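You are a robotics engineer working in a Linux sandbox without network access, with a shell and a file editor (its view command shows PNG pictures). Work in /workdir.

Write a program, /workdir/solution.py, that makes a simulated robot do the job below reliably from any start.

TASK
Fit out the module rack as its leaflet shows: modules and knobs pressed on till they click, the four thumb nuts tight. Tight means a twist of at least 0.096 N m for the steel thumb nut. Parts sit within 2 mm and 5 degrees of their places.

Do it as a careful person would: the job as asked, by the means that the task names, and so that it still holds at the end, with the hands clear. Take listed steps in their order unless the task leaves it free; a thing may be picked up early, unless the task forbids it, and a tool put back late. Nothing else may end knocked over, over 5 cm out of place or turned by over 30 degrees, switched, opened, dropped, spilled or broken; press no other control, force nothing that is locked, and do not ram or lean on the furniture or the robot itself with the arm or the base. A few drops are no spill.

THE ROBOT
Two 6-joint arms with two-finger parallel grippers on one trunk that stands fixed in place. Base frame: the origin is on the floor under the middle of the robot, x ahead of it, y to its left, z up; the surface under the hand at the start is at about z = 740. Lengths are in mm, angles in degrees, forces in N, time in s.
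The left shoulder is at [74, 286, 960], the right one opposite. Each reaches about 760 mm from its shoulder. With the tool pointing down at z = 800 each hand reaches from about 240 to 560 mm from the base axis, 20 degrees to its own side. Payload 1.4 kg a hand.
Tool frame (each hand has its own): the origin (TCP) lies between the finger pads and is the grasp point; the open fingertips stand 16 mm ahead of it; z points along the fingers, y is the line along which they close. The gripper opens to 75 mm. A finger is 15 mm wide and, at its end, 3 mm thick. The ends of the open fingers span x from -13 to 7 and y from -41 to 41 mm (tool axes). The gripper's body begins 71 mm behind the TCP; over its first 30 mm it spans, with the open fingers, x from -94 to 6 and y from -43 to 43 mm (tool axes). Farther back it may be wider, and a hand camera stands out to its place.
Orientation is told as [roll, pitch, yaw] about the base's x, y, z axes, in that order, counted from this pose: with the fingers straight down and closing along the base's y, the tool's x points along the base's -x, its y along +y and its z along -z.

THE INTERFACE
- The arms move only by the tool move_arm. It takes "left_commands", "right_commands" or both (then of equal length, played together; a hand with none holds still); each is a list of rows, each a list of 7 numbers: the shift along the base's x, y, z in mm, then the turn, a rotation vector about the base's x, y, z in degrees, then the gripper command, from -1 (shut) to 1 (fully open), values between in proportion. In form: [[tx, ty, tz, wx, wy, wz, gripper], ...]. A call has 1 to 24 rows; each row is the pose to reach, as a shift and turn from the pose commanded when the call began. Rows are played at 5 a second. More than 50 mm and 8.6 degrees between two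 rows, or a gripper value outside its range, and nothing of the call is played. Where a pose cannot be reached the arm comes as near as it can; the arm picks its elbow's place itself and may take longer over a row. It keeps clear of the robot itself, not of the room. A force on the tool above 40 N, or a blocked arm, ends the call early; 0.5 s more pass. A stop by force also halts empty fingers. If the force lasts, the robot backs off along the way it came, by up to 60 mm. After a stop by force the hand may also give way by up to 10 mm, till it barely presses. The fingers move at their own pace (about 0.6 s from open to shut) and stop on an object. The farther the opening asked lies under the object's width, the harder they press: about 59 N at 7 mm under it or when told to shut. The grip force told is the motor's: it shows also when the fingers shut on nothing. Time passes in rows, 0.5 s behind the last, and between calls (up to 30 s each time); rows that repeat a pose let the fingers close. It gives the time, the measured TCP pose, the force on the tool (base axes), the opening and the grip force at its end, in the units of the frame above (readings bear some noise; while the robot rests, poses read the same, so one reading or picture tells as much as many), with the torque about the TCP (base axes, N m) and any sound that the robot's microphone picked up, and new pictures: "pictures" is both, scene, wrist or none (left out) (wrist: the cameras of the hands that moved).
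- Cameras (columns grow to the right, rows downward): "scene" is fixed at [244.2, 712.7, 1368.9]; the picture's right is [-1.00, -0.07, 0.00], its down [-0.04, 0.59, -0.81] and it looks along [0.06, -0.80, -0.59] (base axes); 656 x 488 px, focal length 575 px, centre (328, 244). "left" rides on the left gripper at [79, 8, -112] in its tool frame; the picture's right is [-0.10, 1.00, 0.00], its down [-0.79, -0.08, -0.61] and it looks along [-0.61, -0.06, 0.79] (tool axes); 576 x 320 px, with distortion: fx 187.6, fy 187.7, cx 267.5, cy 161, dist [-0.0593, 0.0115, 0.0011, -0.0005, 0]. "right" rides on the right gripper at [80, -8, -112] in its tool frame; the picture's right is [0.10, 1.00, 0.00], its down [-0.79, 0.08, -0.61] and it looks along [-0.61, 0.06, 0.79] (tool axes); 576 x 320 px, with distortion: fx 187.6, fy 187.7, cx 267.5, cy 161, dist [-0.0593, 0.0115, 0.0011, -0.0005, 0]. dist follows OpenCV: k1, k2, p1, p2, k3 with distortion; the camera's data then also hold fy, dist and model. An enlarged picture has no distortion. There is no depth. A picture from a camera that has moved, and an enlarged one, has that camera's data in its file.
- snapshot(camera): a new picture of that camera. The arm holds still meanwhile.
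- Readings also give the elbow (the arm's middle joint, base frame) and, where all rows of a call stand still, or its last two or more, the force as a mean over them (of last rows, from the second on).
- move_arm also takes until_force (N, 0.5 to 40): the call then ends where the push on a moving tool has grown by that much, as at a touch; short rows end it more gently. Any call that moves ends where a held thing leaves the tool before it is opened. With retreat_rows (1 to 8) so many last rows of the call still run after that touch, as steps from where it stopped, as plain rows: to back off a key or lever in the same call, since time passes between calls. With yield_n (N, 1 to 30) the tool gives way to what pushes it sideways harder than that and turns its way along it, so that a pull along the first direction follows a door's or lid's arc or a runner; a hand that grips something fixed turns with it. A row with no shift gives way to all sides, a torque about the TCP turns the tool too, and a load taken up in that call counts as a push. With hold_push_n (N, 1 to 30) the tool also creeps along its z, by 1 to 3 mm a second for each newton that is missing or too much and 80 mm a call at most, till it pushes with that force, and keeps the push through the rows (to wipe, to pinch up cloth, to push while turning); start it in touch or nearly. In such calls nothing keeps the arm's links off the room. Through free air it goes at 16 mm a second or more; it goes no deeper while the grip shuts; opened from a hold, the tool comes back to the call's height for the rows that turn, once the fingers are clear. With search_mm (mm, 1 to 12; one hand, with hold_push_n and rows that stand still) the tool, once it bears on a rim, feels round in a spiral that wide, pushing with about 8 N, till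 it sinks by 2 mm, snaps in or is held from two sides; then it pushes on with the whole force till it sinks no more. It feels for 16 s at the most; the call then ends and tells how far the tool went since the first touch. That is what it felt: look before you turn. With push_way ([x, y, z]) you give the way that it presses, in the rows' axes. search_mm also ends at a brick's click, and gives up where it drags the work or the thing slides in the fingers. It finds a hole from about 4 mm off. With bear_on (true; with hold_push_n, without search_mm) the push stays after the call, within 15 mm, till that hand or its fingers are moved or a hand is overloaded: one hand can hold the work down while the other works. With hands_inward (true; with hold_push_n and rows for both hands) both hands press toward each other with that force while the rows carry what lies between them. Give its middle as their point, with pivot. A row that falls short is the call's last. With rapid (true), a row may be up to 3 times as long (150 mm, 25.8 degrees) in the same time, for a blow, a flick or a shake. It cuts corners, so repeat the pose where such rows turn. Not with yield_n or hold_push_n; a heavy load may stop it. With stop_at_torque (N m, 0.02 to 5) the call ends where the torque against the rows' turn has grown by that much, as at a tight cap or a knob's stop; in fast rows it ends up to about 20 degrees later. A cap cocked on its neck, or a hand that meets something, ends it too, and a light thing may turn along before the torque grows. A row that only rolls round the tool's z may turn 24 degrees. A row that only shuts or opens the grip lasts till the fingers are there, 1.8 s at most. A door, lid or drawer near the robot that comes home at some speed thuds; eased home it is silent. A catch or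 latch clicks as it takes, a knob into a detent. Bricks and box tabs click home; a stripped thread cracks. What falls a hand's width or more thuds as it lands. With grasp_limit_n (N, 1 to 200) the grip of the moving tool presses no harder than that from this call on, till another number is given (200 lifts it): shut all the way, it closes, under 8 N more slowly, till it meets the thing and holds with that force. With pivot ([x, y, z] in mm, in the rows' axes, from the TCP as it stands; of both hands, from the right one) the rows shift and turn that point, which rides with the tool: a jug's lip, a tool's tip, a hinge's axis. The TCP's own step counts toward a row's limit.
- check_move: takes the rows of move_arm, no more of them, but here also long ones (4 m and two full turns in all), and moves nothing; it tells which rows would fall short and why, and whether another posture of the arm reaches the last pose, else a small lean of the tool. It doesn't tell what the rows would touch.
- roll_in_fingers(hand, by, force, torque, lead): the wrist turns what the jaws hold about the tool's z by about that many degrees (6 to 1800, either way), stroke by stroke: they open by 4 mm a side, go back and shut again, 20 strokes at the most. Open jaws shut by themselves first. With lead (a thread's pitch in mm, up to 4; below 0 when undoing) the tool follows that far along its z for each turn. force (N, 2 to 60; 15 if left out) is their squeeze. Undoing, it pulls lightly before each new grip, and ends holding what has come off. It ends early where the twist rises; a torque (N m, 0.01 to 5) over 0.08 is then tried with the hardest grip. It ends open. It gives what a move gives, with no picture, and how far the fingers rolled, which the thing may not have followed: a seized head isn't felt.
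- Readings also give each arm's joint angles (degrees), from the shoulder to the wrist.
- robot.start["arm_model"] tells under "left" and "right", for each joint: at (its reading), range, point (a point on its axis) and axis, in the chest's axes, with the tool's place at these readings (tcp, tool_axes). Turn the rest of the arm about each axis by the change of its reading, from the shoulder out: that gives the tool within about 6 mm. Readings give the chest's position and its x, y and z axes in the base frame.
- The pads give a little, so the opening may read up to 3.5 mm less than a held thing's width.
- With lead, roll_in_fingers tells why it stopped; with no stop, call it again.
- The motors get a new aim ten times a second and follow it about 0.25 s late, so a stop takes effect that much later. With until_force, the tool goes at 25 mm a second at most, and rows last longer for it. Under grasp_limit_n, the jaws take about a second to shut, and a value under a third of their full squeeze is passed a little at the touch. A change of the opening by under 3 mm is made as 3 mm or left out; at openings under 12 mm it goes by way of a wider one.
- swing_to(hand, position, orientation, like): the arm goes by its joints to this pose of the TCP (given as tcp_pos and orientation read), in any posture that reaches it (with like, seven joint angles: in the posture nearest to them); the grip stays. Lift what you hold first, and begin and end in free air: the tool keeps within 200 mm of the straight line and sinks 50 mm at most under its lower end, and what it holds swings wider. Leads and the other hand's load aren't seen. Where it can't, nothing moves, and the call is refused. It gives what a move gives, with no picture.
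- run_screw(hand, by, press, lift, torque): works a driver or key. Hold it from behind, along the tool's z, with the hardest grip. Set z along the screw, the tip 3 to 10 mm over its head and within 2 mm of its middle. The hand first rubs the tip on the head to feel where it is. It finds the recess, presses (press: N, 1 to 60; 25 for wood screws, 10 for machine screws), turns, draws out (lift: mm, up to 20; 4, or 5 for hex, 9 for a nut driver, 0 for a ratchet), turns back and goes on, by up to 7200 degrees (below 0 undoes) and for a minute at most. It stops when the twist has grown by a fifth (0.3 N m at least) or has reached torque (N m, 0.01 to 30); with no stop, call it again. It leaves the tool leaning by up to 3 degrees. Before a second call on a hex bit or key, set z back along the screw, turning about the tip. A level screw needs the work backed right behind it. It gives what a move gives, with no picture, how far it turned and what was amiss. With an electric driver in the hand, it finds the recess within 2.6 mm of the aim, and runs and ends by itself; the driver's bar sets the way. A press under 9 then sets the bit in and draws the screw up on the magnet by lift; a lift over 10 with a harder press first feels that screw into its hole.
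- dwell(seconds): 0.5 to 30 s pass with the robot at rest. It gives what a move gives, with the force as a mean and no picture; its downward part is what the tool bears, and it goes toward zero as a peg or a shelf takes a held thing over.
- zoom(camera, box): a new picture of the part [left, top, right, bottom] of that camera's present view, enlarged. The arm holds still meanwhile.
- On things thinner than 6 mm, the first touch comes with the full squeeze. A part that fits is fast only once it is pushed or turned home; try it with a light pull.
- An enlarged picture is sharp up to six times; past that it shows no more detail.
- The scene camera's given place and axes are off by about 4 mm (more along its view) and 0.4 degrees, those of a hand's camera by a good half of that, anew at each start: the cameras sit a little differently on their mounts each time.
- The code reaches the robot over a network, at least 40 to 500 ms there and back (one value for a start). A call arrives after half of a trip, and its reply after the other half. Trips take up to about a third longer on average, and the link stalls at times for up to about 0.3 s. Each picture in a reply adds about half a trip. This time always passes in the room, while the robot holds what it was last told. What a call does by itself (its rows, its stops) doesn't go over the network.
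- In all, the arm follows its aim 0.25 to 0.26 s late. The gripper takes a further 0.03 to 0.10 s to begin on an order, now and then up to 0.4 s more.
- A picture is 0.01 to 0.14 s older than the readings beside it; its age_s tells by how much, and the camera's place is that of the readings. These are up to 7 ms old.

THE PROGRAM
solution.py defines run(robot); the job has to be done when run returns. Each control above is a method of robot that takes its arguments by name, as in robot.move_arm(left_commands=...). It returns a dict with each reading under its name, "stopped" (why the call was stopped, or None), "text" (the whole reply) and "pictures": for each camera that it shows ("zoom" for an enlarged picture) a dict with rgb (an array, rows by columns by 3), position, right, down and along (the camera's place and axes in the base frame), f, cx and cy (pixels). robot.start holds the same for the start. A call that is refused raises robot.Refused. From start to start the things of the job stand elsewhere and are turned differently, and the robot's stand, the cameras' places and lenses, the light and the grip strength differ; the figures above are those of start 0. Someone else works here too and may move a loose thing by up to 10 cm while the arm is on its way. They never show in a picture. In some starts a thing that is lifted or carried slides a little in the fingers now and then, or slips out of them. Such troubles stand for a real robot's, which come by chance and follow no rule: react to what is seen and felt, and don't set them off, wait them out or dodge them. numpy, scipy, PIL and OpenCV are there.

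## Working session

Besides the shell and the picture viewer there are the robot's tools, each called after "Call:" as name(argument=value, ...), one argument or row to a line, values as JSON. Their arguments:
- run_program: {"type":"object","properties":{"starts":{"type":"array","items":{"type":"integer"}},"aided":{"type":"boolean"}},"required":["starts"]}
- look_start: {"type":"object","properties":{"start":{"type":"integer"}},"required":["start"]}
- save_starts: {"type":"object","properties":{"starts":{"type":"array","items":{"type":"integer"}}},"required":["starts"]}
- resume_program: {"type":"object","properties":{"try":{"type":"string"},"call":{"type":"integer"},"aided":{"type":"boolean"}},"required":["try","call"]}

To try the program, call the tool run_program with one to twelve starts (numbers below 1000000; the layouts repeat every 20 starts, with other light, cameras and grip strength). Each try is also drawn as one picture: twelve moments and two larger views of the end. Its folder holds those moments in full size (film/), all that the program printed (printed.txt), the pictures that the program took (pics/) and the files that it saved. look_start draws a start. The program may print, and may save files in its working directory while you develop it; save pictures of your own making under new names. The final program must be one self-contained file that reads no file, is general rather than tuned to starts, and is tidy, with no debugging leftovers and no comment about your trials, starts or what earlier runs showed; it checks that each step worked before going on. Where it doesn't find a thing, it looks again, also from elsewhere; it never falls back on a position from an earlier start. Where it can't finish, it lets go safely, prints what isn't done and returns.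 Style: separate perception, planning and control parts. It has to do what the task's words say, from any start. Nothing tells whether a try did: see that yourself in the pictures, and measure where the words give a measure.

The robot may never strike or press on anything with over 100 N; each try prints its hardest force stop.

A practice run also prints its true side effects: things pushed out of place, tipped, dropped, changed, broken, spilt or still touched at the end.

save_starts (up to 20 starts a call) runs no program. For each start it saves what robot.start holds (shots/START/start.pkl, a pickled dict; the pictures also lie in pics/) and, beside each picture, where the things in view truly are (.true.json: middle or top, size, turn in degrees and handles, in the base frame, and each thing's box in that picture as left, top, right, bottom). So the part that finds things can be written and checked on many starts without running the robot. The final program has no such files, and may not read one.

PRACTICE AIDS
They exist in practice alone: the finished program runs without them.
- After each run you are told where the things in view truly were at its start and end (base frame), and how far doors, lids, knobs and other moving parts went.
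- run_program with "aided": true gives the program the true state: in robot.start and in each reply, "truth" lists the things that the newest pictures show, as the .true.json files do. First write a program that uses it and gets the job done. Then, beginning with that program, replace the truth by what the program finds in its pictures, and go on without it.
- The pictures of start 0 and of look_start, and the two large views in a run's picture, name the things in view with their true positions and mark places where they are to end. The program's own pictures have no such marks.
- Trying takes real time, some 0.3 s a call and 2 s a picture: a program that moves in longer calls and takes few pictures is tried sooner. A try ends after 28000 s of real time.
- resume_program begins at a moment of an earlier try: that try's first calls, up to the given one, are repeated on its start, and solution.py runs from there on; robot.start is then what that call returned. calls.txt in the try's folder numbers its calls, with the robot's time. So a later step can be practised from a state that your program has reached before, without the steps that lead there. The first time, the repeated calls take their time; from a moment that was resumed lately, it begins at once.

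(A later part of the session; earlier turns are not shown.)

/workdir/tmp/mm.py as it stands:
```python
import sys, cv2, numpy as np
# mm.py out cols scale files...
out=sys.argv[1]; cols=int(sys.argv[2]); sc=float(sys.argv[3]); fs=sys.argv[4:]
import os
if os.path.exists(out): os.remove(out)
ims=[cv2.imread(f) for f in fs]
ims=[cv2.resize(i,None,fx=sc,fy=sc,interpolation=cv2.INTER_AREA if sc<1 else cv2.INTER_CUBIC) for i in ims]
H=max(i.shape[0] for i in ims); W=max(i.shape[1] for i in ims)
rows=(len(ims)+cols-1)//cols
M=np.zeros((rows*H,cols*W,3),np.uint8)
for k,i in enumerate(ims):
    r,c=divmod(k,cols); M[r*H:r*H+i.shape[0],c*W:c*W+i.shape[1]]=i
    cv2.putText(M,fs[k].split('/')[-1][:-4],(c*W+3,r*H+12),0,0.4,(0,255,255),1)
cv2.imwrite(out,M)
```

```bash
cd /workdir && cat src/p9_job.py | tail -n +301
```

```text
        count = np.argmin(np.append(np.isfinite(costs), False))
        arm.follow([arm.joints_at(shifted(T, -5 * EZ)) for T in tools[:count]], free=False)
        arm.press(arm.pose, centre[:3, 3], 1.0)


def push_till_click(arm, tool, point):
    """Presses at a point of a part ever harder, taking the load off each time; only a click proves it fast."""
    with contextlib.suppress(Setback):          # an arm that stops has given all it can, and takes the load off itself
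        for force in (14, 20, 26) if arm.pressing.round else (21, 26, 31):
            arm.press(tool, point, force, 0.0)
            if arm.pressing.fitted:
                break


class Finisher:
    """Checks the parts that sit on their seats, and pushes home those that have not clicked."""

    def __init__(self, world, scout):
        self.world, self.scout = world, scout

    def height(self, arm, thing, seat, times):
        """How high a part is seen to sit over its seat."""
        world = self.world
        world.loosen(thing, (0, 0, 0.6), 0)
        if self.scout.look(arm, world.middle(thing), times)[1].get(thing, 1.0) < Scout.LIKELY:
            thing.doubts += 1
        return thing.local[2, 3] - seat.local[2, 3]

    def check_pinch(self, arm, thing, seat):
        """If the shut fingers do not hold the round part, they let go and it is looked for."""
        if abs(arm.opening - 2 * RADIUS[thing.kind]) > 3.5:
            arm.work_fingers(2 * RADIUS[thing.kind] + RELEASE[True])
            self.scout.recheck(thing, seat)
            raise Setback(f"the fingers did not close on the {thing} as planned")

    def inspect(self, arm, thing, seat):
        """Takes the hand off a part that it has put on, and sees whether that is still there."""
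        arm.go(shifted(arm.pose, 24 * EZ), 7.0)
        self.world.loosen(self.world.rack, (0.5, 0.5, 0), (0, 0, 0.2))
        self.height(arm, thing, seat, closeness(thing))
        if thing.doubts and not thing.fitted:
            self.scout.recheck(thing, seat)

    def push(self, thing, seat):
        """Pushes a part home: a knob in a fresh pinch, which keeps it from tipping; a module with the shut fingertips."""
        world = self.world
        if thing.round:
            point, pads, opening = 10 * EZ, GRIP_POINT, 2 * RADIUS[thing.kind] + RELEASE[True]
        else:
            point, pads, opening = np.array([HANDLE_X, 0.0, thing.shape.high[2]]), FINGERTIP_Z * EZ, 0.0
        plan = plan_push(world, thing, point, pads, opening)
        if plan is None:
            raise Setback(f"no finger gets at the {thing}")
        arm, on_thing = self.scout.use(plan[0]), inverse(world.pose(thing)) @ plan[1]
        thing.misses.append(plan[1])
        arm.rise()
        arm.open_to(opening)
        arm.travel(arm.above(plan[1]))
        for times in (2, closeness(thing)):
            self.height(arm, thing, seat, times)
            arm.settle(raised(world.pose(thing) @ on_thing, 18), 1.5, 2)
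        arm.pressing = thing
        arm.dip(world.pose(thing) @ on_thing, 18, 1.0 if thing.round else 4.0)
        arm.work_fingers(0.0, 5)
        if thing.round:
            self.check_pinch(arm, thing, seat)
        push_till_click(arm, arm.pose, carry(arm.pose, pads))
        arm.work_fingers(max(opening, LOOKING_WIDTH))
        self.inspect(arm, thing, seat)


class Tightening:
    """Turns a nut that sits on its stud, stroke by stroke, till it is tight."""

    GRIP = 30.0             # N, while the nut runs freely
    TWIST = 0.18            # N m, at which the last stroke ends

    def __init__(self, finisher, nut, seat):
        self.finisher, self.world, self.nut, self.seat = finisher, finisher.world, nut, seat
        plan = plan_strokes(self.world, nut, seat)
        if plan is None:
            raise Setback("no hand can turn the thumb nut")
        self.arm, self.on_seat = finisher.scout.use(plan[0]), inverse(self.world.pose(seat.base) @ seat.local) @ plan[1]

    def tools(self, lift=0.0):
        """The tool poses of a stroke round the nut at its present height."""
        return pose(self.world.pose(self.nut)[:3, 3] + lift * EZ, self.world.pose(self.seat.base)[:3, :3]) @ self.on_seat

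    def approach(self):
        arm = self.arm
        arm.rise()
        arm.open_to(STROKE_OPENING)
        arm.travel(arm.above(self.tools()[0]))
        arm.go(self.tools(20)[0])
        self.finisher.height(arm, self.nut, self.seat, 4)
        arm.settle(self.tools(20)[0], 2.0, 1)
        arm.go(self.tools()[0], 5.0)

    def height(self):
        """Brings the open fingers round the nut, and sees how far it still has to go."""
        self.arm.settle(self.tools()[0], 3.0, 2)
        height = self.finisher.height(self.arm, self.nut, self.seat, 5)
        if self.nut.doubts > 3:
            self.finisher.scout.recheck(self.nut, self.seat)
            raise Setback("the thumb nut was not to be made out on its stud")
        return height

    def turn(self, push, rows, **options):
        """Shuts the fingers and turns through one stroke, in so many rows for each of its steps."""
        arm = self.arm
        aside = pose((np.clip((inverse(self.tools()[0]) @ arm.pose)[0, 3], -3, 3), 0, 0))
        path = [arm.joints_at(T @ aside) for T in self.tools(-push)]
        arm.open_to(0.0)
        arm.follow([q for a, b in zip(path, path[1:]) for q in np.linspace(a, b, rows + 1)[1:]], 5, False, **options)

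    def turn_back(self):
        self.finisher.check_pinch(self.arm, self.nut, self.seat)
        self.arm.open_to(STROKE_OPENING)
        self.arm.follow([self.arm.joints_at(T) for T in self.tools()[::-1]], 3, grasp_limit_n=Arm.FULL_GRIP, rapid=True)

    def run_down(self):
        """Turns the nut in quick strokes till it has come down on its panel, or sinks no more."""
        heights, window = [self.height()], 1 + 42 // (len(self.on_seat) - 1)
        while heights[-1] > 0.3 and (len(heights) <= window or heights[-1 - window] - heights[-1] > 0.5):
            self.turn(5.0 * (heights[-1] > 4), 1, grasp_limit_n=self.GRIP, rapid=True)
            self.turn_back()
            heights.append(self.height())

    def pull_tight(self):
        """Makes a slow stroke with the hardest grip; tells whether the full twist stopped it at once."""
        arm, start = self.arm, self.arm.pose
        try:
            self.turn(0.0, 3, grasp_limit_n=Arm.FULL_GRIP, stop_at_torque=self.TWIST)
        except Setback:
            tight = "torque" in str(arm.reply["stopped"]) and abs(twist_to(start, arm.pose)[5]) < 30 * DEG
            self.finisher.check_pinch(arm, self.nut, self.seat)
            arm.work_fingers(STROKE_OPENING)
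            self.approach()
            return tight
        self.turn_back()
        return False

    def carry_out(self):
        """The nut counts as tight once it has withstood the full twist twice on end, down on its panel."""
        self.approach()
        self.run_down()
        withstood = 0
        for _ in range(7):
            withstood = withstood + 1 if self.pull_tight() else 0
            height = self.height()
            if withstood == 2:
                self.nut.fitted = height < 1.2
                return


# ======================================================================================================
# The job
# ======================================================================================================

# The leaflet's steps; each names the parts that it puts on, by kind and by the colour of their module.
STEPS = [[("module", "red"), ("module", "blue")], [("module", "yellow"), ("module", "green")],
         *([(kind, colour) for colour in COLOURS] for kind in ("nut", "large", "small"))]


def attempt(action):
    """Tells whether an action went through without a setback."""
    try:
        action()
    except Setback as setback:
        print(f"Setback: {setback}.")
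        return False
    return True


class Job:
    ROUNDS, TRIES = 2, 12

    def __init__(self, robot):
        start = robot.start
        self.world = World({hand: inverse(tool_reading(start, hand)) @ camera_pose(start["pictures"][hand]) for hand in HANDS})
        self.scout = Scout(self.world, {hand: Arm(robot, self.world, hand) for hand in HANDS})
        self.handler, self.finisher = Handler(self.world, self.scout), Finisher(self.world, self.scout)
        self.scene, self.done = start["pictures"]["scene"], set()

    def carry_out(self):
        for action in (lambda: self.scout.prepare(self.scene), self.scout.take_stock):
            if not any(attempt(action) for _ in range(3)):
                return
        if any(cramped(self.world, thing) for thing in self.world.parts):
            self.open_gap()
        for step in STEPS:
            for _, item in itertools.product(range(self.ROUNDS), step):
                if item not in self.done and self.fit(*item):
                    self.done.add(item)
            if not self.done.issuperset(step):
                return

    def open_gap(self):
        """Makes room behind the empty rack: clears the board before it, and draws it forward."""
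        world, handler = self.world, self.handler
        for thing in world.parts * 2:
            if before_rack(world, thing):
                attempt(lambda: self.put_aside(thing, carry(world.site, (-30, 0, 0)), 165))
                attempt(handler.empty_hands)
        for _ in range(3):
            plan, length = plan_drawing(world), RACK_SHIFT + (inverse(world.site) @ world.pose(world.rack))[0, 3]
            if plan and length > 9:
                attempt(lambda: handler.draw_rack(*plan, length))

    def candidates(self, kind, colour):
        world = self.world
        if kind != "nut":
            return [thing for thing in world.parts if (thing.kind, thing.colour) == (kind, colour)]
        return [nut for nut in world.nuts if nut.parent is not world.rack or abs(nut.local[1, 3] - SLOT_Y[colour]) < 10]

    def fit(self, kind, colour):
        """Works on one part till it is home; tells whether that succeeded."""
        def next_move():
            self.handler.empty_hands()
            if self.world.rack.doubts > 1:
                self.scout.regain_bearings()
            thing = self.scout.locate(self.candidates(kind, colour))
            self.advance(thing, seat_of(self.world, thing, colour))

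        for _ in range(self.TRIES):
            attempt(next_move)
            if any(thing.fitted for thing in self.candidates(kind, colour)):
                return True
        return False

    def advance(self, thing, seat):
        """Makes the next move with a part."""
        world, handler, finisher = self.world, self.handler, self.finisher
        if thing.parent is seat.base:
            return Tightening(finisher, thing, seat).carry_out() if thing.kind == "nut" else finisher.push(thing, seat)
        move = Planner(world, thing, seat, self.scout.hand).next_move()
        if move is None:
            return self.make_room(thing, seat)
        snatch = plan_snatch(world, thing, move.grasp.cost)
        if snatch:
            handler.snatch(thing, snatch)
        elif move.final:
            arm = handler.pick(thing, move.grasp)
            Mounting(handler, arm, thing, seat, move.target).carry_out()
            finisher.inspect(arm, thing, seat)
        else:
            handler.set_down(handler.pick(thing, move.grasp), thing, move.target)

    def put_aside(self, thing, place, radius):
        """Moves a part to somewhere outside a circle; tells whether there was a way to."""
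        keep_clear = Shape().cylinder(0, 0, radius, (0, 40), "any").done(30), pose((*place[:2], TABLE_Z))
        move = Planner(self.world, self.scout.locate([thing]), None, self.scout.hand, keep_clear=[keep_clear]).aside()
        if move:
            self.handler.set_down(self.handler.pick(thing, move.grasp), thing, move.target)
        return move is not None

    def make_room(self, thing, seat):
        """For a part that no hand can pinch: moves a neighbour out of its way, or else snatches the part away."""
        world, place = self.world, self.world.middle(thing)
        neighbour = plan_clearing(world, thing, seat, self.scout.hand)
        if neighbour and self.put_aside(neighbour, place, 110):
            return
        snatch = plan_snatch(world, thing) if thing.found else None
        if snatch is None:
            self.scout.refuted.append(place)
            world.forget(thing)
            raise Setback(f"no hand can bring the {thing} to its place")
        self.handler.snatch(thing, snatch)

    def leave(self):
        """Lets go of everything, takes the hands away and tells what is not done."""
        for action in (self.handler.empty_hands, *(arm.park for arm in self.scout.arms.values())):
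            attempt(action)
        missing = [f"{kind} ({colour})" for step in STEPS for kind, colour in step if (kind, colour) not in self.done]
        print(f"Not done: {', '.join(missing)}." if missing else "The rack is fitted out.")


def run(robot):
    job = Job(robot)
    try:
        job.carry_out()
    finally:
        job.leave()
```

```bash
cd /workdir && ls -d runs/*start380* runs/*start360* runs/*start340* runs/*start320* runs/*start300* 2>/dev/null; for d in $(ls -d runs/*start380* runs/*start360* runs/*start340* runs/*start320* runs/*start300* 2>/dev/null); do echo == $d; grep -h "Setback" $d/printed.txt | sort | uniq -c; done; grep -n "small green\|green small" runs/047_start380/trace.txt | cut -c1-200 | head -50
```

```text
runs/036_start300
runs/037_start320
runs/038_start320
runs/039_start320
runs/040_start320
runs/041_start340
runs/042_start340
runs/043_start360
runs/047_start380
== runs/036_start300
      1 [1000] Setback: the green small knob is not to be seen.
      1 [1075] Setback: the green small knob is not to be seen.
      1 [159] Setback: the red module has shifted in the fingers.
      1 [961] Setback: the green small knob is not as it was last seen.
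== runs/037_start320
      1 [126] Setback: the red module has shifted in the fingers.
      1 [129] Setback: the right arm stopped: stopped in row 5 (right hand): the held thing left the tool; the commanded pose is now the measured one.
== runs/038_start320
== runs/039_start320
== runs/040_start320
== runs/041_start340
== runs/042_start340
      1 [1111] Setback: the green small knob is not as it was last seen.
      1 [472] Setback: the thumb nut is not as it was last seen.
== runs/043_start360
== runs/047_start380
      1 [1014] Setback: the green small knob is not as it was last seen.
      1 [1021] Setback: the green small knob is not as it was last seen.
      1 [1028] Setback: the green small knob is not as it was last seen.
      1 [1039] Setback: the right arm stopped: row 3 (row 3: the arm would meet the robot's body; short by 15.0 mm and 1.0 degrees).
      1 [916] Setback: the yellow small knob is not as it was last seen.
      1 [981] Setback: the green small knob is not as it was last seen.
      1 [998] Setback: the green small knob is not as it was last seen.
156:[85]     verdict [  89. -355.   -3.] 8 n2 green small knob a90 0.30 0.02
175:[87]     verdict [  83. -362.   -2.] 12 n1 green small knob a90 0.32 0.06
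177:[89]     verdict [  83. -362.   -2.] 12 n2 green small knob a90 0.33 0.05
179:[91]     verdict [  83. -362.   -2.] 12 n3 green small knob a90 0.30 0.03
180:[91]  examined green small knob REFUTED [  82.8 -362.3   -2.4]
196:[93]     verdict [  62. -347.   -3.] 8 n2 green small knob a90 0.17 0.05
197:[93]     verdict [   6. -349.   -3.] 8 n2 green small knob a90 0.18 0.04
199:[95]     verdict [  -6. -351.   -3.] 8 n3 green small knob a90 0.22 0.00
222:[100]     verdict [  -6. -351.   -3.] 8 n3 green small knob a90 0.19 0.01
223:[100]     verdict [  62. -348.   -3.] 8 n3 green small knob a90 0.17 0.00
224:[100]     verdict [   6. -349.   -3.] 8 n3 green small knob a90 0.19 0.02
276:[110]     verdict [  -6. -351.   -3.] 8 n3 green small knob a90 0.19 0.01
277:[110]     verdict [  62. -348.   -3.] 8 n3 green small knob a90 0.17 0.00
278:[110]     verdict [   6. -349.   -3.] 8 n3 green small knob a90 0.19 0.02
321:[121]     verdict [  -6. -351.   -3.] 8 n3 green small knob a90 0.16 0.04
322:[121]     verdict [  62. -348.   -3.] 8 n3 green small knob a90 0.19 0.09
323:[121]     verdict [   6. -349.   -3.] 8 n3 green small knob a90 0.14 0.03
341:[129]     verdict [ 154. -143.   -3.] 8 n3 green small knob a179 0.24 0.05
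359:[129]     verdict [ 154. -143.   -3.] 8 n3 green small knob a179 0.24 0.05
370:[129]     verdict [  -6. -351.   -3.] 8 n3 green small knob a90 0.16 0.04
371:[129]     verdict [  62. -348.   -3.] 8 n3 green small knob a90 0.13 0.01
372:[129]     verdict [   6. -349.   -3.] 8 n3 green small knob a90 0.13 0.00
389:[138]     verdict [-237.  297.   -3.] 8 n3 green small knob a90 0.65 0.00
1252:[969]     verdict [-240.  297.   -2.] 12 n1 green small knob a40 0.49 0.01
1254:[974]     verdict [-240.  297.   -2.] 12 n2 green small knob a90 0.48 0.07
1256:[977]     verdict [-240.  297.   -2.] 12 n3 green small knob a90 0.50 0.07
1257:[977]  examined green small knob [-239.3  297.    -2.2] a90 0.57
1258:[977]  PLAN green small knob via cost 12.9/3.9 left w16/32 yaw-6 tilt-22 roll0 -> [-145.  153.    2.] a20 yaw-95 tilt48 roll0 cpu 1
1262:[981] PRINT Setback: the green small knob is not as it was last seen.
1264:[984]     verdict [-239.  295.   -2.] 12 n1 green small knob a90 0.58 0.03
1266:[986]     verdict [-239.  295.   -2.] 12 n2 green small knob a90 0.55 0.02
1268:[988]     verdict [-239.  295.   -2.] 12 n3 green small knob a90 0.53 0.03
1270:[992]     verdict [-239.  295.   -2.] 12 n3 green small knob a90 0.53 0.03
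1271:[992]  examined green small knob [-239.5  296.4   -2.3] a90 0.56
1272:[992]  PLAN green small knob via cost 17.0/8.2 left w16/32 yaw-12 tilt-23 roll7 -> [-131.  133.    2.] a20 yaw-77 tilt48 roll0 cpu 1
1273:[992]  SNATCH green small knob 8.22 None
1277:[998] PRINT Setback: the green small knob is not as it was last seen.
1279:[1001]     verdict [-239.  298.   -2.] 12 n1 green small knob a89 0.54 0.00
1281:[1005]     verdict [-239.  298.   -2.] 12 n2 green small knob a90 0.57 0.03
1283:[1010]     verdict [-239.  298.   -2.] 12 n3 green small knob a90 0.57 0.06
1284:[1010]  examined green small knob [-240.   296.5   -2.2] a90 0.63
1285:[1010]  PLAN green small knob via cost 27.7/12.0 left w16/32 yaw-5 tilt-23 roll8 -> [-137.  229.    7.] a90 yaw100 tilt-22 roll0 cpu 2
1286:[1010]  SNATCH green small knob 12.02 None
1290:[1014] PRINT Setback: the green small knob is not as it was last seen.
1292:[1017]     verdict [-240.  298.   -2.] 12 n1 green small knob a90 0.60 0.11
1293:[1017]  examined green small knob [-239.5  297.4   -2.2] a90 0.71
1294:[1017]  PLAN green small knob via cost 32.9/17.3 left w16/32 yaw-13 tilt-24 roll7 -> [-103.  167.    7.] a90 yaw68 tilt-22 roll0 cpu 3
1295:[1017]  SNATCH green small knob 17.28 None
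1299:[1021] PRINT Setback: the green small knob is not as it was last seen.
1301:[1024]     verdict [-240.  298.   -2.] 12 n1 green small knob a89 0.65 0.17
```

```bash
cd /workdir && cat tmp/dev.py | head -120; cat tmp/replay.py
```

```text
# ---- development harness ----
import pickle, time, traceback, builtins
np.set_printoptions(precision=1, suppress=True, linewidth=200)
D6 = np.array([1, 1, 1, 57.3, 57.3, 57.3])
SPY = []; JOB = []
def log(*a):
    with open('trace.txt', 'a') as f: builtins.print('[%d]' % (len(SPY[0].log) - 1), *[('%.2f' % x if isinstance(x, (float, np.floating)) else x) for x in a], file=f)
class Abort(BaseException): pass
LIMITS = dict(setbacks=14, clock=4500)
def print(*a):
    log('PRINT', *a); builtins.print('[%d]' % (len(SPY[0].log) - 1), *a); LIMITS['setbacks'] -= 1
class Spy:
    def __init__(s, robot):
        s._r = robot; s.start = robot.start; s.Refused = robot.Refused; s.log = [('start', {}, s.strip(robot.start), None)]; SPY[:] = [s]; s.clock = 0
    def strip(s, r):
        d = {k: v for k, v in r.items() if k not in ('pictures', 'text')}
        d['pictures'] = {c: {k: v for k, v in p.items() if k != 'rgb'} for c, p in r.get('pictures', {}).items()}
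        return d
    def __getattr__(s, name):
        def call(**kw):
            if LIMITS['setbacks'] < 0 or s.clock > LIMITS['clock']: raise Abort()
            r = getattr(s._r, name)(**kw); s.log.append((name, kw, s.strip(r), {})); s.clock = r.get('clock', s.clock)
            if name != 'zoom' and name != 'snapshot' and extras(r): log('    !', extras(r))
            return r
        return call
    def save(s): pickle.dump(s.log, open('log.pkl', 'wb'))
def extras(r):
    usual = ('tcp_pos','orientation','contact_force','moment','opening','grip_force','joint angles','elbow','chest','clock','text','truth','pictures','allow a turn','mean force','stops so far','stopped in row')
    return {k: v for k, v in r.items() if v is not None and not any(u in k for u in usual)}
def status(arm):
    r = arm.reply; h = arm.hand
    return f"F{np.array(r[h+'_contact_force'])} Mz {r[h+'_moment'][2]} op {r[h+'_opening']}"
def overlay(world, p, name):
    solids = world.solids() + [p.hand]; E = Edges(p, solids, range(len(solids))).search(3)
    im = np.ascontiguousarray(np.clip(p.image[:, :, ::-1] * 1.3, 0, 255).astype(np.uint8)); miss, w, _ = E.compare([T for _, T in solids], 1.0)
    for px, ww in zip(E.pixels, w): cv2.circle(im, tuple(int(v) for v in np.round(px * 16)), 14, (0, 255, 0) if ww > .4 else (255, 0, 255), -1, cv2.LINE_AA, 4)
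    cv2.imwrite(name, im, [cv2.IMWRITE_JPEG_QUALITY, 85])
def short(t): return ''.join(w[0] for w in str(t).split()) if t.kind not in ('rack','board') else t.kind[0].upper()
def inrack(world, p): return carry(inverse(world.pose(world.rack)), p)
def tilt_of(T): return 'a%.0f' % (np.arccos(np.clip(T[2, 2], -1, 1)) / DEG)
def hpose(T): return 'yaw%.0f tilt%.0f roll%.0f' % (np.arctan2(-T[0, 1], T[1, 1]) / DEG, np.arcsin(-T[2, 0]) / DEG, np.arcsin(T[2, 1]) / DEG)
def dump(world):
    for t in world.parts:
        if t.found: log('PART', str(t).replace(' ', '_'), inrack(world, world.middle(t)), tilt_of(world.pose(t)), t.score, 'sure' * t.sure, 'fitted' * t.fitted)
def wrap(cls, name, after=None, before=None):
    old = getattr(cls, name) if cls else globals()[name]
    def new(*a, **k):
        t0 = time.process_time(); m = before(*a, **k) if before else None
        r = old(*a, **k)
        if after: after(r, m, time.process_time() - t0, *a, **k)
        return r
    setattr(cls, name, new) if cls else globals().__setitem__(name, new)
def _saw(sc, m, cpu, w, picture, hand, opening):
    held = w.held(hand)
    log('    see', hand[0], 'f%.0f' % picture.f, 'cam', twist_to(m[0], picture.T) * D6, ' '.join(short(t) + '%.2f' % v for t, v in sc.items()), *(['held', twist_to(m[1], held.local) * D6] if held else []))
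    overlay(w, picture, 'o%04d.jpg' % (len(SPY[0].log) - 1))
wrap(World, 'observe', _saw, lambda w, p, h, o: (w.camera(h), w.held(h).local if w.held(h) else None))
wrap(Verdict, '__init__', lambda r, m, cpu, v, w, things, place, pics, span, *a: v.score and log('    verdict', inrack(w, place).round(), span, 'n%d' % len(v.views), v.thing, tilt_of(v.fit.T), v.score, v.lead, *(["cpu", cpu] if cpu > 3 else [])))
wrap(None, 'find_rack', lambda r, m, cpu, w, p, near=None: log('  find_rack', near is not None, *([r.score, r.T[:3, 3]] if r else []), 'cpu', cpu))
wrap(None, 'leaning_fits', lambda r, m, cpu, w, t, *a: r and log('    leaning', r[0].score, inrack(w, carry(r[0].T, t.shape.middle)).round(), r[0].T[2, :3]))
wrap(None, 'find_held', lambda r, m, cpu, w, t, p: log('    find_held', *([r.score, twist_to(w.pose(t), r.T) * D6] if r else [])))
wrap(Scout, 'prepare', lambda r, m, cpu, s, scene: log('PREPARED', SPY[0].clock, 'cpu', cpu, s.world.site[:3, 3]))
wrap(Scout, 'search', lambda r, m, cpu, s, wanted, *a: (log('SEARCHED', len(wanted), SPY[0].clock, 'cpu', cpu), len(wanted) > 4 and dump(s.world)))
wrap(Scout, 'examine', lambda r, m, cpu, s, t: log(' examined', t, *([inrack(s.world, s.world.middle(t)), tilt_of(s.world.pose(t)), t.score] if t.found else ['REFUTED', m])), lambda s, t: inrack(s.world, s.world.middle(t)))
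def _plan(mv, m, cpu, p, *a):
    if mv is None: return log(' NOPLAN', p.thing)
    log(' PLAN', p.thing, 'final' if mv.final else 'via', 'cost %.1f/%.1f' % (mv.cost, mv.grasp.cost), mv.grasp.hand, 'w%.0f/%.0f' % (mv.grasp.width, mv.grasp.opening), hpose(mv.grasp.tool), '->', inrack(p.world, mv.target[:3, 3]).round(), tilt_of(mv.target), hpose(mv.target @ inverse(mv.grasp.held)), 'cpu %.0f' % cpu)
wrap(Planner, 'next_move', _plan); wrap(Planner, 'aside', _plan); wrap(Planner, 'as_taken', _plan)
wrap(None, 'plan_snatch', lambda g, m, cpu, w, t, *a: (g or cpu > 0.2) and log(' SNATCH', t, *a, *([g.hand, 'cost', g.cost, 'w%.0f/%.0f' % (g.width, g.opening), hpose(g.tool)] if g else [None])))
wrap(None, 'plan_strokes', lambda r, m, cpu, *a: log(' STROKES', *([r[0], len(r[1]), hpose(r[1][0]), hpose(r[1][-1])] if r else [None])))
wrap(Arm, 'go', lambda r, m, cpu, arm, T, *a, **k: log('   go', twist_to(T, arm.pose) * D6))
wrap(Arm, 'dip', lambda r, m, cpu, arm, T, rise, depth: log('   dip', twist_to(T, arm.pose) * D6, *(['gap', MOUNT[0].gap()] if MOUNT else []), status(arm)))
wrap(Arm, 'press', lambda r, m, cpu, arm, T, point, *force: log('   press', force, twist_to(T, arm.pose) * D6, *(['gap', MOUNT[0].gap()] if MOUNT else []), status(arm)))
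wrap(Arm, 'work_fingers', lambda r, m, cpu, arm, *a: log('   fingers', status(arm), 'moved', (arm.pose - m)[:3, 3]), lambda arm, *a: arm.pose)
wrap(Arm, 'follow', lambda r, m, cpu, arm, path, wait=0, free=True, **k: k.get('rapid') and not free and log('   stroke', status(arm), 'lag', twist_to(arm.errors.tool(path[-1], 0.), arm.pose) * D6))
wrap(Finisher, 'height', lambda r, m, cpu, f, arm, t, *a: log('   height', r))
wrap(Tightening, 'pull_tight', lambda r, m, cpu, t: log('   TIGHT', r))
wrap(World, 'felt', lambda r, m, cpu, w, t, b, gap: log('   felt', gap))
MOUNT = []
wrap(Mounting, 'carry_out', lambda r, m, cpu, mo: (MOUNT.clear(), log(' MOUNTED', mo.thing, mo.thing.fitted, SPY[0].clock)), lambda mo: MOUNT.__setitem__(slice(None), [mo]))
wrap(Handler, 'pick', lambda r, m, cpu, h, t, g: log(' PICKED', t, twist_to(g.held, t.local) * D6, SPY[0].clock), lambda *a: MOUNT.clear())
wrap(Handler, 'set_down', lambda r, m, cpu, h, arm, t, T: log(' SET', t, SPY[0].clock), lambda *a: MOUNT.clear())
wrap(Job, 'fit', lambda r, m, cpu, j, *item: (log('FIT', *item, r, SPY[0].clock, 'cpu', cpu), SPY[0].save()))
_run = run
def run(robot):
    spy = Spy(robot)
    try: _run(spy)
    except Abort: log('ABORT'); builtins.print('ABORT')
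    except Exception: log(traceback.format_exc()); builtins.print(traceback.format_exc())
    finally: spy.save(); log('END', spy.clock, 'cpu', time.process_time())
wrap(Handler, 'draw_rack', lambda r, m, cpu, h, *a: log(' DRAWN', twist_to(m, h.world.pose(h.world.rack)) * D6, SPY[0].clock), lambda h, *a: h.world.pose(h.world.rack))
wrap(Arm, 'drag', lambda r, m, cpu, arm, *a: log('   drag', twist_to(m, arm.pose) * D6, 'lead', (arm.aim - arm.q) / DEG, status(arm)), lambda arm, *a: arm.pose)
wrap(None, 'plan_push', lambda r, m, cpu, w, t, *a: log(' PUSHPLAN', t, *([r[0], hpose(r[1])] if r else [None])))
wrap(Finisher, 'push', lambda r, m, cpu, f, t, s: log(' PUSHED', t, t.fitted, SPY[0].clock))
wrap(Scout, 'recheck', lambda r, m, cpu, s, t, seat: log(' RECHECKED', t, *([t.local[2, 3] - seat.local[2, 3]] if t.found else ['LOST'])))
wrap(Scout, 'search_panels', lambda r, m, cpu, s, t: log(' PANELS', t, t.found and inrack(s.world, s.world.middle(t)).round(), 'cpu', cpu))
"""replay.py srcdir run call out : runs the program of srcdir on the logged replies till that call, and pickles the job"""
import sys,glob,pickle,os
for f in sorted(glob.glob(sys.argv[1]+'/p[0-9]*.py')): exec(compile(open(f).read(),f,'exec'))
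run_dir,stops=sys.argv[2],[int(v) for v in sys.argv[3].split(',')]
L=pickle.load(open(run_dir+'/log.pkl','rb'))
files=[f for f in sorted(glob.glob(run_dir+'/pics/*.png'),key=lambda f:int(os.path.basename(f).split('_')[0])) if '/000_' not in f]
rgb=lambda f: cv2.imread(f)[:,:,::-1].copy()
class Stop(BaseException): pass
class Fake:
    class Refused(Exception): pass
    def __init__(s):
        s.start=dict(L[0][2]); s.start['pictures']={c:dict(p,rgb=rgb(f'{run_dir}/pics/000_{c}.png')) for c,p in s.start['pictures'].items()}; s.i=0; s.k=0
    def __getattr__(s,name):
        def call(**kw):
            s.i+=1; n,k,r,_=L[s.i]
            if n!=name: print('diverged at',s.i,n,name); raise Stop
            r=dict(r); pics={}
            for c,p in r.get('pictures',{}).items(): pics[c]=dict(p,rgb=rgb(files[s.k])); s.k+=1
            r['pictures']=pics
            return r
        return call
robot=Fake(); job=Job(robot)
_obs=World.observe
def observe(w,picture,hand,opening):
    if robot.i in stops:
        pickle.dump((w,picture,hand,opening),open(f'/workdir/tmp/st_{os.path.basename(run_dir)}_{robot.i}.pkl','wb')); stops.remove(robot.i); print('saved',robot.i)
        if not stops: raise Stop
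    return _obs(w,picture,hand,opening)
World.observe=observe
try: job.carry_out()
except Stop: pass
```

```bash
cd /workdir && for d in runs/036_start300 runs/038_start320 runs/039_start320 runs/040_start320 runs/041_start340 runs/042_start340 runs/043_start360 runs/047_start380; do echo == $d; grep -h "PLAN green small\|PICKED green small\|SNATCH green small" $d/trace.txt | grep -v NOPLAN | cut -c1-150; done; awk -F'[][]' '$2>=1024 && $2<=1060' runs/047_start380/trace.txt | grep -v "verdict\|NOPLAN" | cut -c1-170
```

```text
== runs/036_start300
[957]  PLAN green small knob via cost 23.8/8.2 left w16/32 yaw-6 tilt-23 roll8 -> [-159.  212.    7.] a90 yaw88 tilt-22 roll0 cpu 1
[957]  SNATCH green small knob 8.21 None
[1093]  PLAN green small knob via cost 18.1/9.5 left w16/32 yaw-5 tilt-26 roll8 -> [-151.  141.    2.] a20 yaw-88 tilt44 roll0 cpu 1
[1093]  SNATCH green small knob 9.54 None
[1106]  PICKED green small knob [-0.2 -0.1  3.3 -0.1  1.3  0.3] 2494.00
[1116]  PLAN green small knob via cost 17.9/1.8 left w16/32 yaw-98 tilt52 roll-0 -> [-120.  134.   11.] a104 yaw77 tilt-24 roll0 cpu 1
[1128]  PICKED green small knob [-0.2 -0.1 -0.8 -0.3  1.1  0.4] 2537.10
[1141]  PLAN green small knob via cost 8.8/1.2 left w16/32 yaw-103 tilt-30 roll0 -> [-145.  126.    2.] a20 yaw-105 tilt40 roll0 cpu 1
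[1150]  PICKED green small knob [-0.5 -0.2 -1.5 -0.1 -0.9  0.1] 2584.10
[1159]  PLAN green small knob final cost 2.2/0.7 right w16/32 yaw128 tilt7 roll0 -> [ 46. -63.  68.] a0 yaw-75 tilt8 roll0 cpu 0
[1172]  PICKED green small knob [-0.3  0.  -1.2  0.2 -0.7 -0. ] 2630.80
== runs/038_start320
== runs/039_start320
== runs/040_start320
== runs/041_start340
== runs/042_start340
[1107]  PLAN green small knob via cost 23.9/8.1 left w16/32 yaw-7 tilt-23 roll8 -> [-121.  190.    7.] a90 yaw-96 tilt-22 roll0 cpu 1
[1107]  SNATCH green small knob 8.15 None
[1126]  PLAN green small knob via cost 25.0/9.2 left w16/32 yaw-5 tilt-26 roll8 -> [-161.  165.    7.] a90 yaw-95 tilt-26 roll0 cpu 1
[1126]  SNATCH green small knob 9.25 None
[1139]  PICKED green small knob [ 1.2 -0.1  2.8  0.3 -2.7 -0.5] 2619.80
[1148]  PLAN green small knob via cost 9.1/0.9 left w16/32 yaw-95 tilt37 roll0 -> [-134.  139.    2.] a20 yaw69 tilt-33 roll0 cpu 1
[1158]  PICKED green small knob [-2.4 -0.  -1.7 -0.1 -1.  -0.1] 2654.60
[1168]  PLAN green small knob final cost 2.3/0.8 right w16/32 yaw153 tilt8 roll-0 -> [ 46. -63.  68.] a0 yaw-76 tilt8 roll0 cpu 0
[1180]  PICKED green small knob [-0.7  0.  -1.1 -0.  -0.8  0. ] 2704.20
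[1195]  PUSHPLAN green small knob right yaw-78 tilt6 roll0
== runs/043_start360
[901]  PLAN green small knob via cost 19.7/10.8 left w16/24 yaw3 tilt-22 roll-0 -> [-160.   73.    3.] a20 yaw-110 tilt48 roll0 cpu 1
[901]  SNATCH green small knob 10.80 left cost 3.38 w15/24 yaw-5 tilt-26 roll4
[916]  PLAN green small knob via cost 10.1/3.4 left w15/24 yaw-5 tilt-26 roll4 -> [-53. 240.  11.] a90 yaw35 tilt-28 roll4 cpu 0
[925]  PLAN green small knob via cost 9.7/0.9 left w16/32 yaw35 tilt37 roll-0 -> [-140.  152.    2.] a20 yaw13 tilt-33 roll0 cpu 1
[934]  PICKED green small knob [ 0.7  0.  -1.4 -0.3 -0.6 -0.4] 2198.70
[943]  PLAN green small knob final cost 2.4/0.7 right w16/32 yaw60 tilt15 roll-0 -> [ 46. -63.  68.] a0 yaw75 tilt15 roll-0 cpu 0
[954]  PICKED green small knob [ 0.5  0.2 -0.7 -0.1 -0.9  0. ] 2242.80
== runs/047_start380
[977]  PLAN green small knob via cost 12.9/3.9 left w16/32 yaw-6 tilt-22 roll0 -> [-145.  153.    2.] a20 yaw-95 tilt48 roll0 cpu 1
[992]  PLAN green small knob via cost 17.0/8.2 left w16/32 yaw-12 tilt-23 roll7 -> [-131.  133.    2.] a20 yaw-77 tilt48 roll0 cpu 1
[992]  SNATCH green small knob 8.22 None
[1010]  PLAN green small knob via cost 27.7/12.0 left w16/32 yaw-5 tilt-23 roll8 -> [-137.  229.    7.] a90 yaw100 tilt-22 roll0 cpu 2
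[1010]  SNATCH green small knob 12.02 None
[1017]  PLAN green small knob via cost 32.9/17.3 left w16/32 yaw-13 tilt-24 roll7 -> [-103.  167.    7.] a90 yaw68 tilt-22 roll0 cpu 3
[1017]  SNATCH green small knob 17.28 None
[1024]  PLAN green small knob via cost 36.8/21.2 left w16/32 yaw2 tilt-24 roll-7 -> [-127.  234.    7.] a90 yaw96 tilt-22 roll0 cpu 3
[1024]  SNATCH green small knob 21.22 None
[1034]  PLAN green small knob via cost 35.1/26.3 left w16/32 yaw-13 tilt-24 roll7 -> [-149.  116.    2.] a20 yaw-95 tilt48 roll0 cpu 3
[1034]  SNATCH green small knob 26.28 right cost 17.25 w16/28 yaw168 tilt46 roll-23
[1041]  PLAN green small knob via cost 35.5/27.0 left w16/32 yaw-5 tilt-26 roll8 -> [-131.  117.    2.] a20 yaw-104 tilt44 roll0 cpu 3
[1041]  SNATCH green small knob 27.00 None
[1057]  PICKED green small knob [ 1.2 -0.   3.6 -0.4 -2.9  0.7] 2430.80
[1067]  PLAN green small knob via cost 17.8/1.8 left w16/32 yaw-87 tilt52 roll-0 -> [-103.  124.   11.] a104 yaw54 tilt-24 roll0 cpu 1
[1077]  PICKED green small knob [ 0.  -0.1 -0.9 -0.2  0.4  0.2] 2468.50
[1090]  PLAN green small knob via cost 8.7/0.7 left w16/32 yaw-126 tilt-22 roll0 -> [-119.   69.    2.] a20 yaw-66 tilt48 roll0 cpu 1
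[1099]  PICKED green small knob [ 0.5  0.  -0.1 -0.1 -2.5  0.1] 2513.60
[1108]  PLAN green small knob final cost 1.9/0.7 right w16/32 yaw90 tilt8 roll-0 -> [ 46. -63.  68.] a0 yaw-75 tilt7 roll0 cpu 0
[1120]  PICKED green small knob [-0.3  0.  -0.9 -0.3 -0.6  0. ] 2559.40
[1024]     see l f686 cam [-0.   0.2 -0.1  0.   0.   0.1] B0.76
[1024]  examined green small knob [-239.7  298.1   -2.1] a89 0.80
[1024]  PLAN green small knob via cost 36.8/21.2 left w16/32 yaw2 tilt-24 roll-7 -> [-127.  234.    7.] a90 yaw96 tilt-22 roll0 cpu 3
[1024]  SNATCH green small knob 21.22 None
[1026]     see l f531 cam [ 0.4 -0.9 -0.3 -0.2 -0.1  0. ] B0.84 gsk0.61
[1027]    go [-1.5  1.  -0.5  0.3  0.3  0.3]
[1028]     see l f737 cam [-0.6 -0.  -0.1  0.   0.  -0.2] B0.80 gsk0.11
[1028] PRINT Setback: the green small knob is not as it was last seen.
[1031]     see l f677 cam [-0.1 -0.4  0.1 -0.   0.   0.1] B0.74
[1034]     see l f688 cam [ 0.1  0.1  0.1  0.  -0.  -0. ] B0.86
[1034]  examined green small knob [-239.5  296.8   -2.5] a90 0.63
[1034]  PLAN green small knob via cost 35.1/26.3 left w16/32 yaw-13 tilt-24 roll7 -> [-149.  116.    2.] a20 yaw-95 tilt48 roll0 cpu 3
[1034]  SNATCH green small knob 26.28 right cost 17.25 w16/28 yaw168 tilt46 roll-23
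[1038]     see r f532 cam [-0.3  0.7  1.   0.   0.  -0. ] B0.77 gsk0.58
[1039]     ! {'right hand out of reach, approached as far as the arm can': "row 3 (row 3: the arm would meet the robot's body; short by 15.0 mm and 1.0 degrees)"}
[1039] PRINT Setback: the right arm stopped: row 3 (row 3: the arm would meet the robot's body; short by 15.0 mm and 1.0 degrees).
[1041]  PLAN green small knob via cost 35.5/27.0 left w16/32 yaw-5 tilt-26 roll8 -> [-131.  117.    2.] a20 yaw-104 tilt44 roll0 cpu 3
[1041]  SNATCH green small knob 27.00 None
[1046]     see l f540 cam [ 0.2  0.2  0.1  0.1 -0.   0. ] B0.87 gsk0.60
[1047]    go [-1.5 -0.4 -0.   0.   0.8 -0. ]
[1048]     see l f738 cam [-0.6  0.2 -0.   0.   0.   0. ] B0.86 gsk0.36
[1049]    go [-0.2 -0.7  0.  -0.1  0.  -0.1]
[1050]    dip [ 0.9  1.2  4.8  0.1 -0.1  0.2] F[1.8 0.5 7.9] Mz 0.0 op 31.6
[1051]    dip [ 1.9 -0.9  8.  -0.1  0.4  0.1] F[ 3.3  2.  15.4] Mz 0.1 op 31.5
[1052]    dip [ 0.7 -0.5  7.   0.   0.3 -0.3] F[ 3.2  1.3 12.2] Mz 0.09 op 31.5
[1053]    dip [ 2.3  0.1  8.1  0.2  0.2 -0.2] F[ 4.2  0.1 14.1] Mz 0.02 op 31.5
[1054]    fingers F[ 3.7  0.8 10.2] Mz -0.04 op 14.4 moved [-2.9 -0.9 -2. ]
[1055]     see l f740 cam [ 0.8 -0.7  0.  -0.  -0.   0.1] gsk0.30 held [0. 0. 0. 0. 0. 0.]
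[1057]     see l f740 cam [ 0.1  0.2 -0.   0.1 -0.  -0. ] B0.79 gsk0.09 held [0. 0. 0. 0. 0. 0.]
[1057]     find_held 0.65 [-4.6  0.3  0.7 -0.1 -1.5 -1.1]
[1057]     see l f740 cam [-0.  0. -0. -0. -0. -0.] B0.88 gsk0.74 held [-0.   0.  -0.1  0.1 -0.  -0.1]
[1057]  PICKED green small knob [ 1.2 -0.   3.6 -0.4 -2.9  0.7] 2430.80
[1060]     see l f352 cam [ 0.2  0.   1.3  0.  -0.  -0.1] R0.45 B0.81 rm0.83 bm0.74 ym0.65 tn0.70 tn0.70 tn0.74 tn0.73 rlk0.69 blk0.63 ylk0.72 glk0.66 gsk0.77 held [-0.  grep: runs/038_start320/trace.txt: No such file or directory
grep: runs/039_start320/trace.txt: No such file or directory
grep: runs/040_start320/trace.txt: No such file or directory
```

```bash
cd /workdir && export OPENBLAS_NUM_THREADS=1 && python3 tmp/mm.py tmp/m_stand.png 3 0.8 runs/047_start380/o1024.jpg runs/047_start380/o1026.jpg runs/047_start380/o1028.jpg runs/047_start380/o1048.jpg runs/047_start380/o1055.jpg runs/047_start380/o1057.jpg
```

```text
(no output)
```

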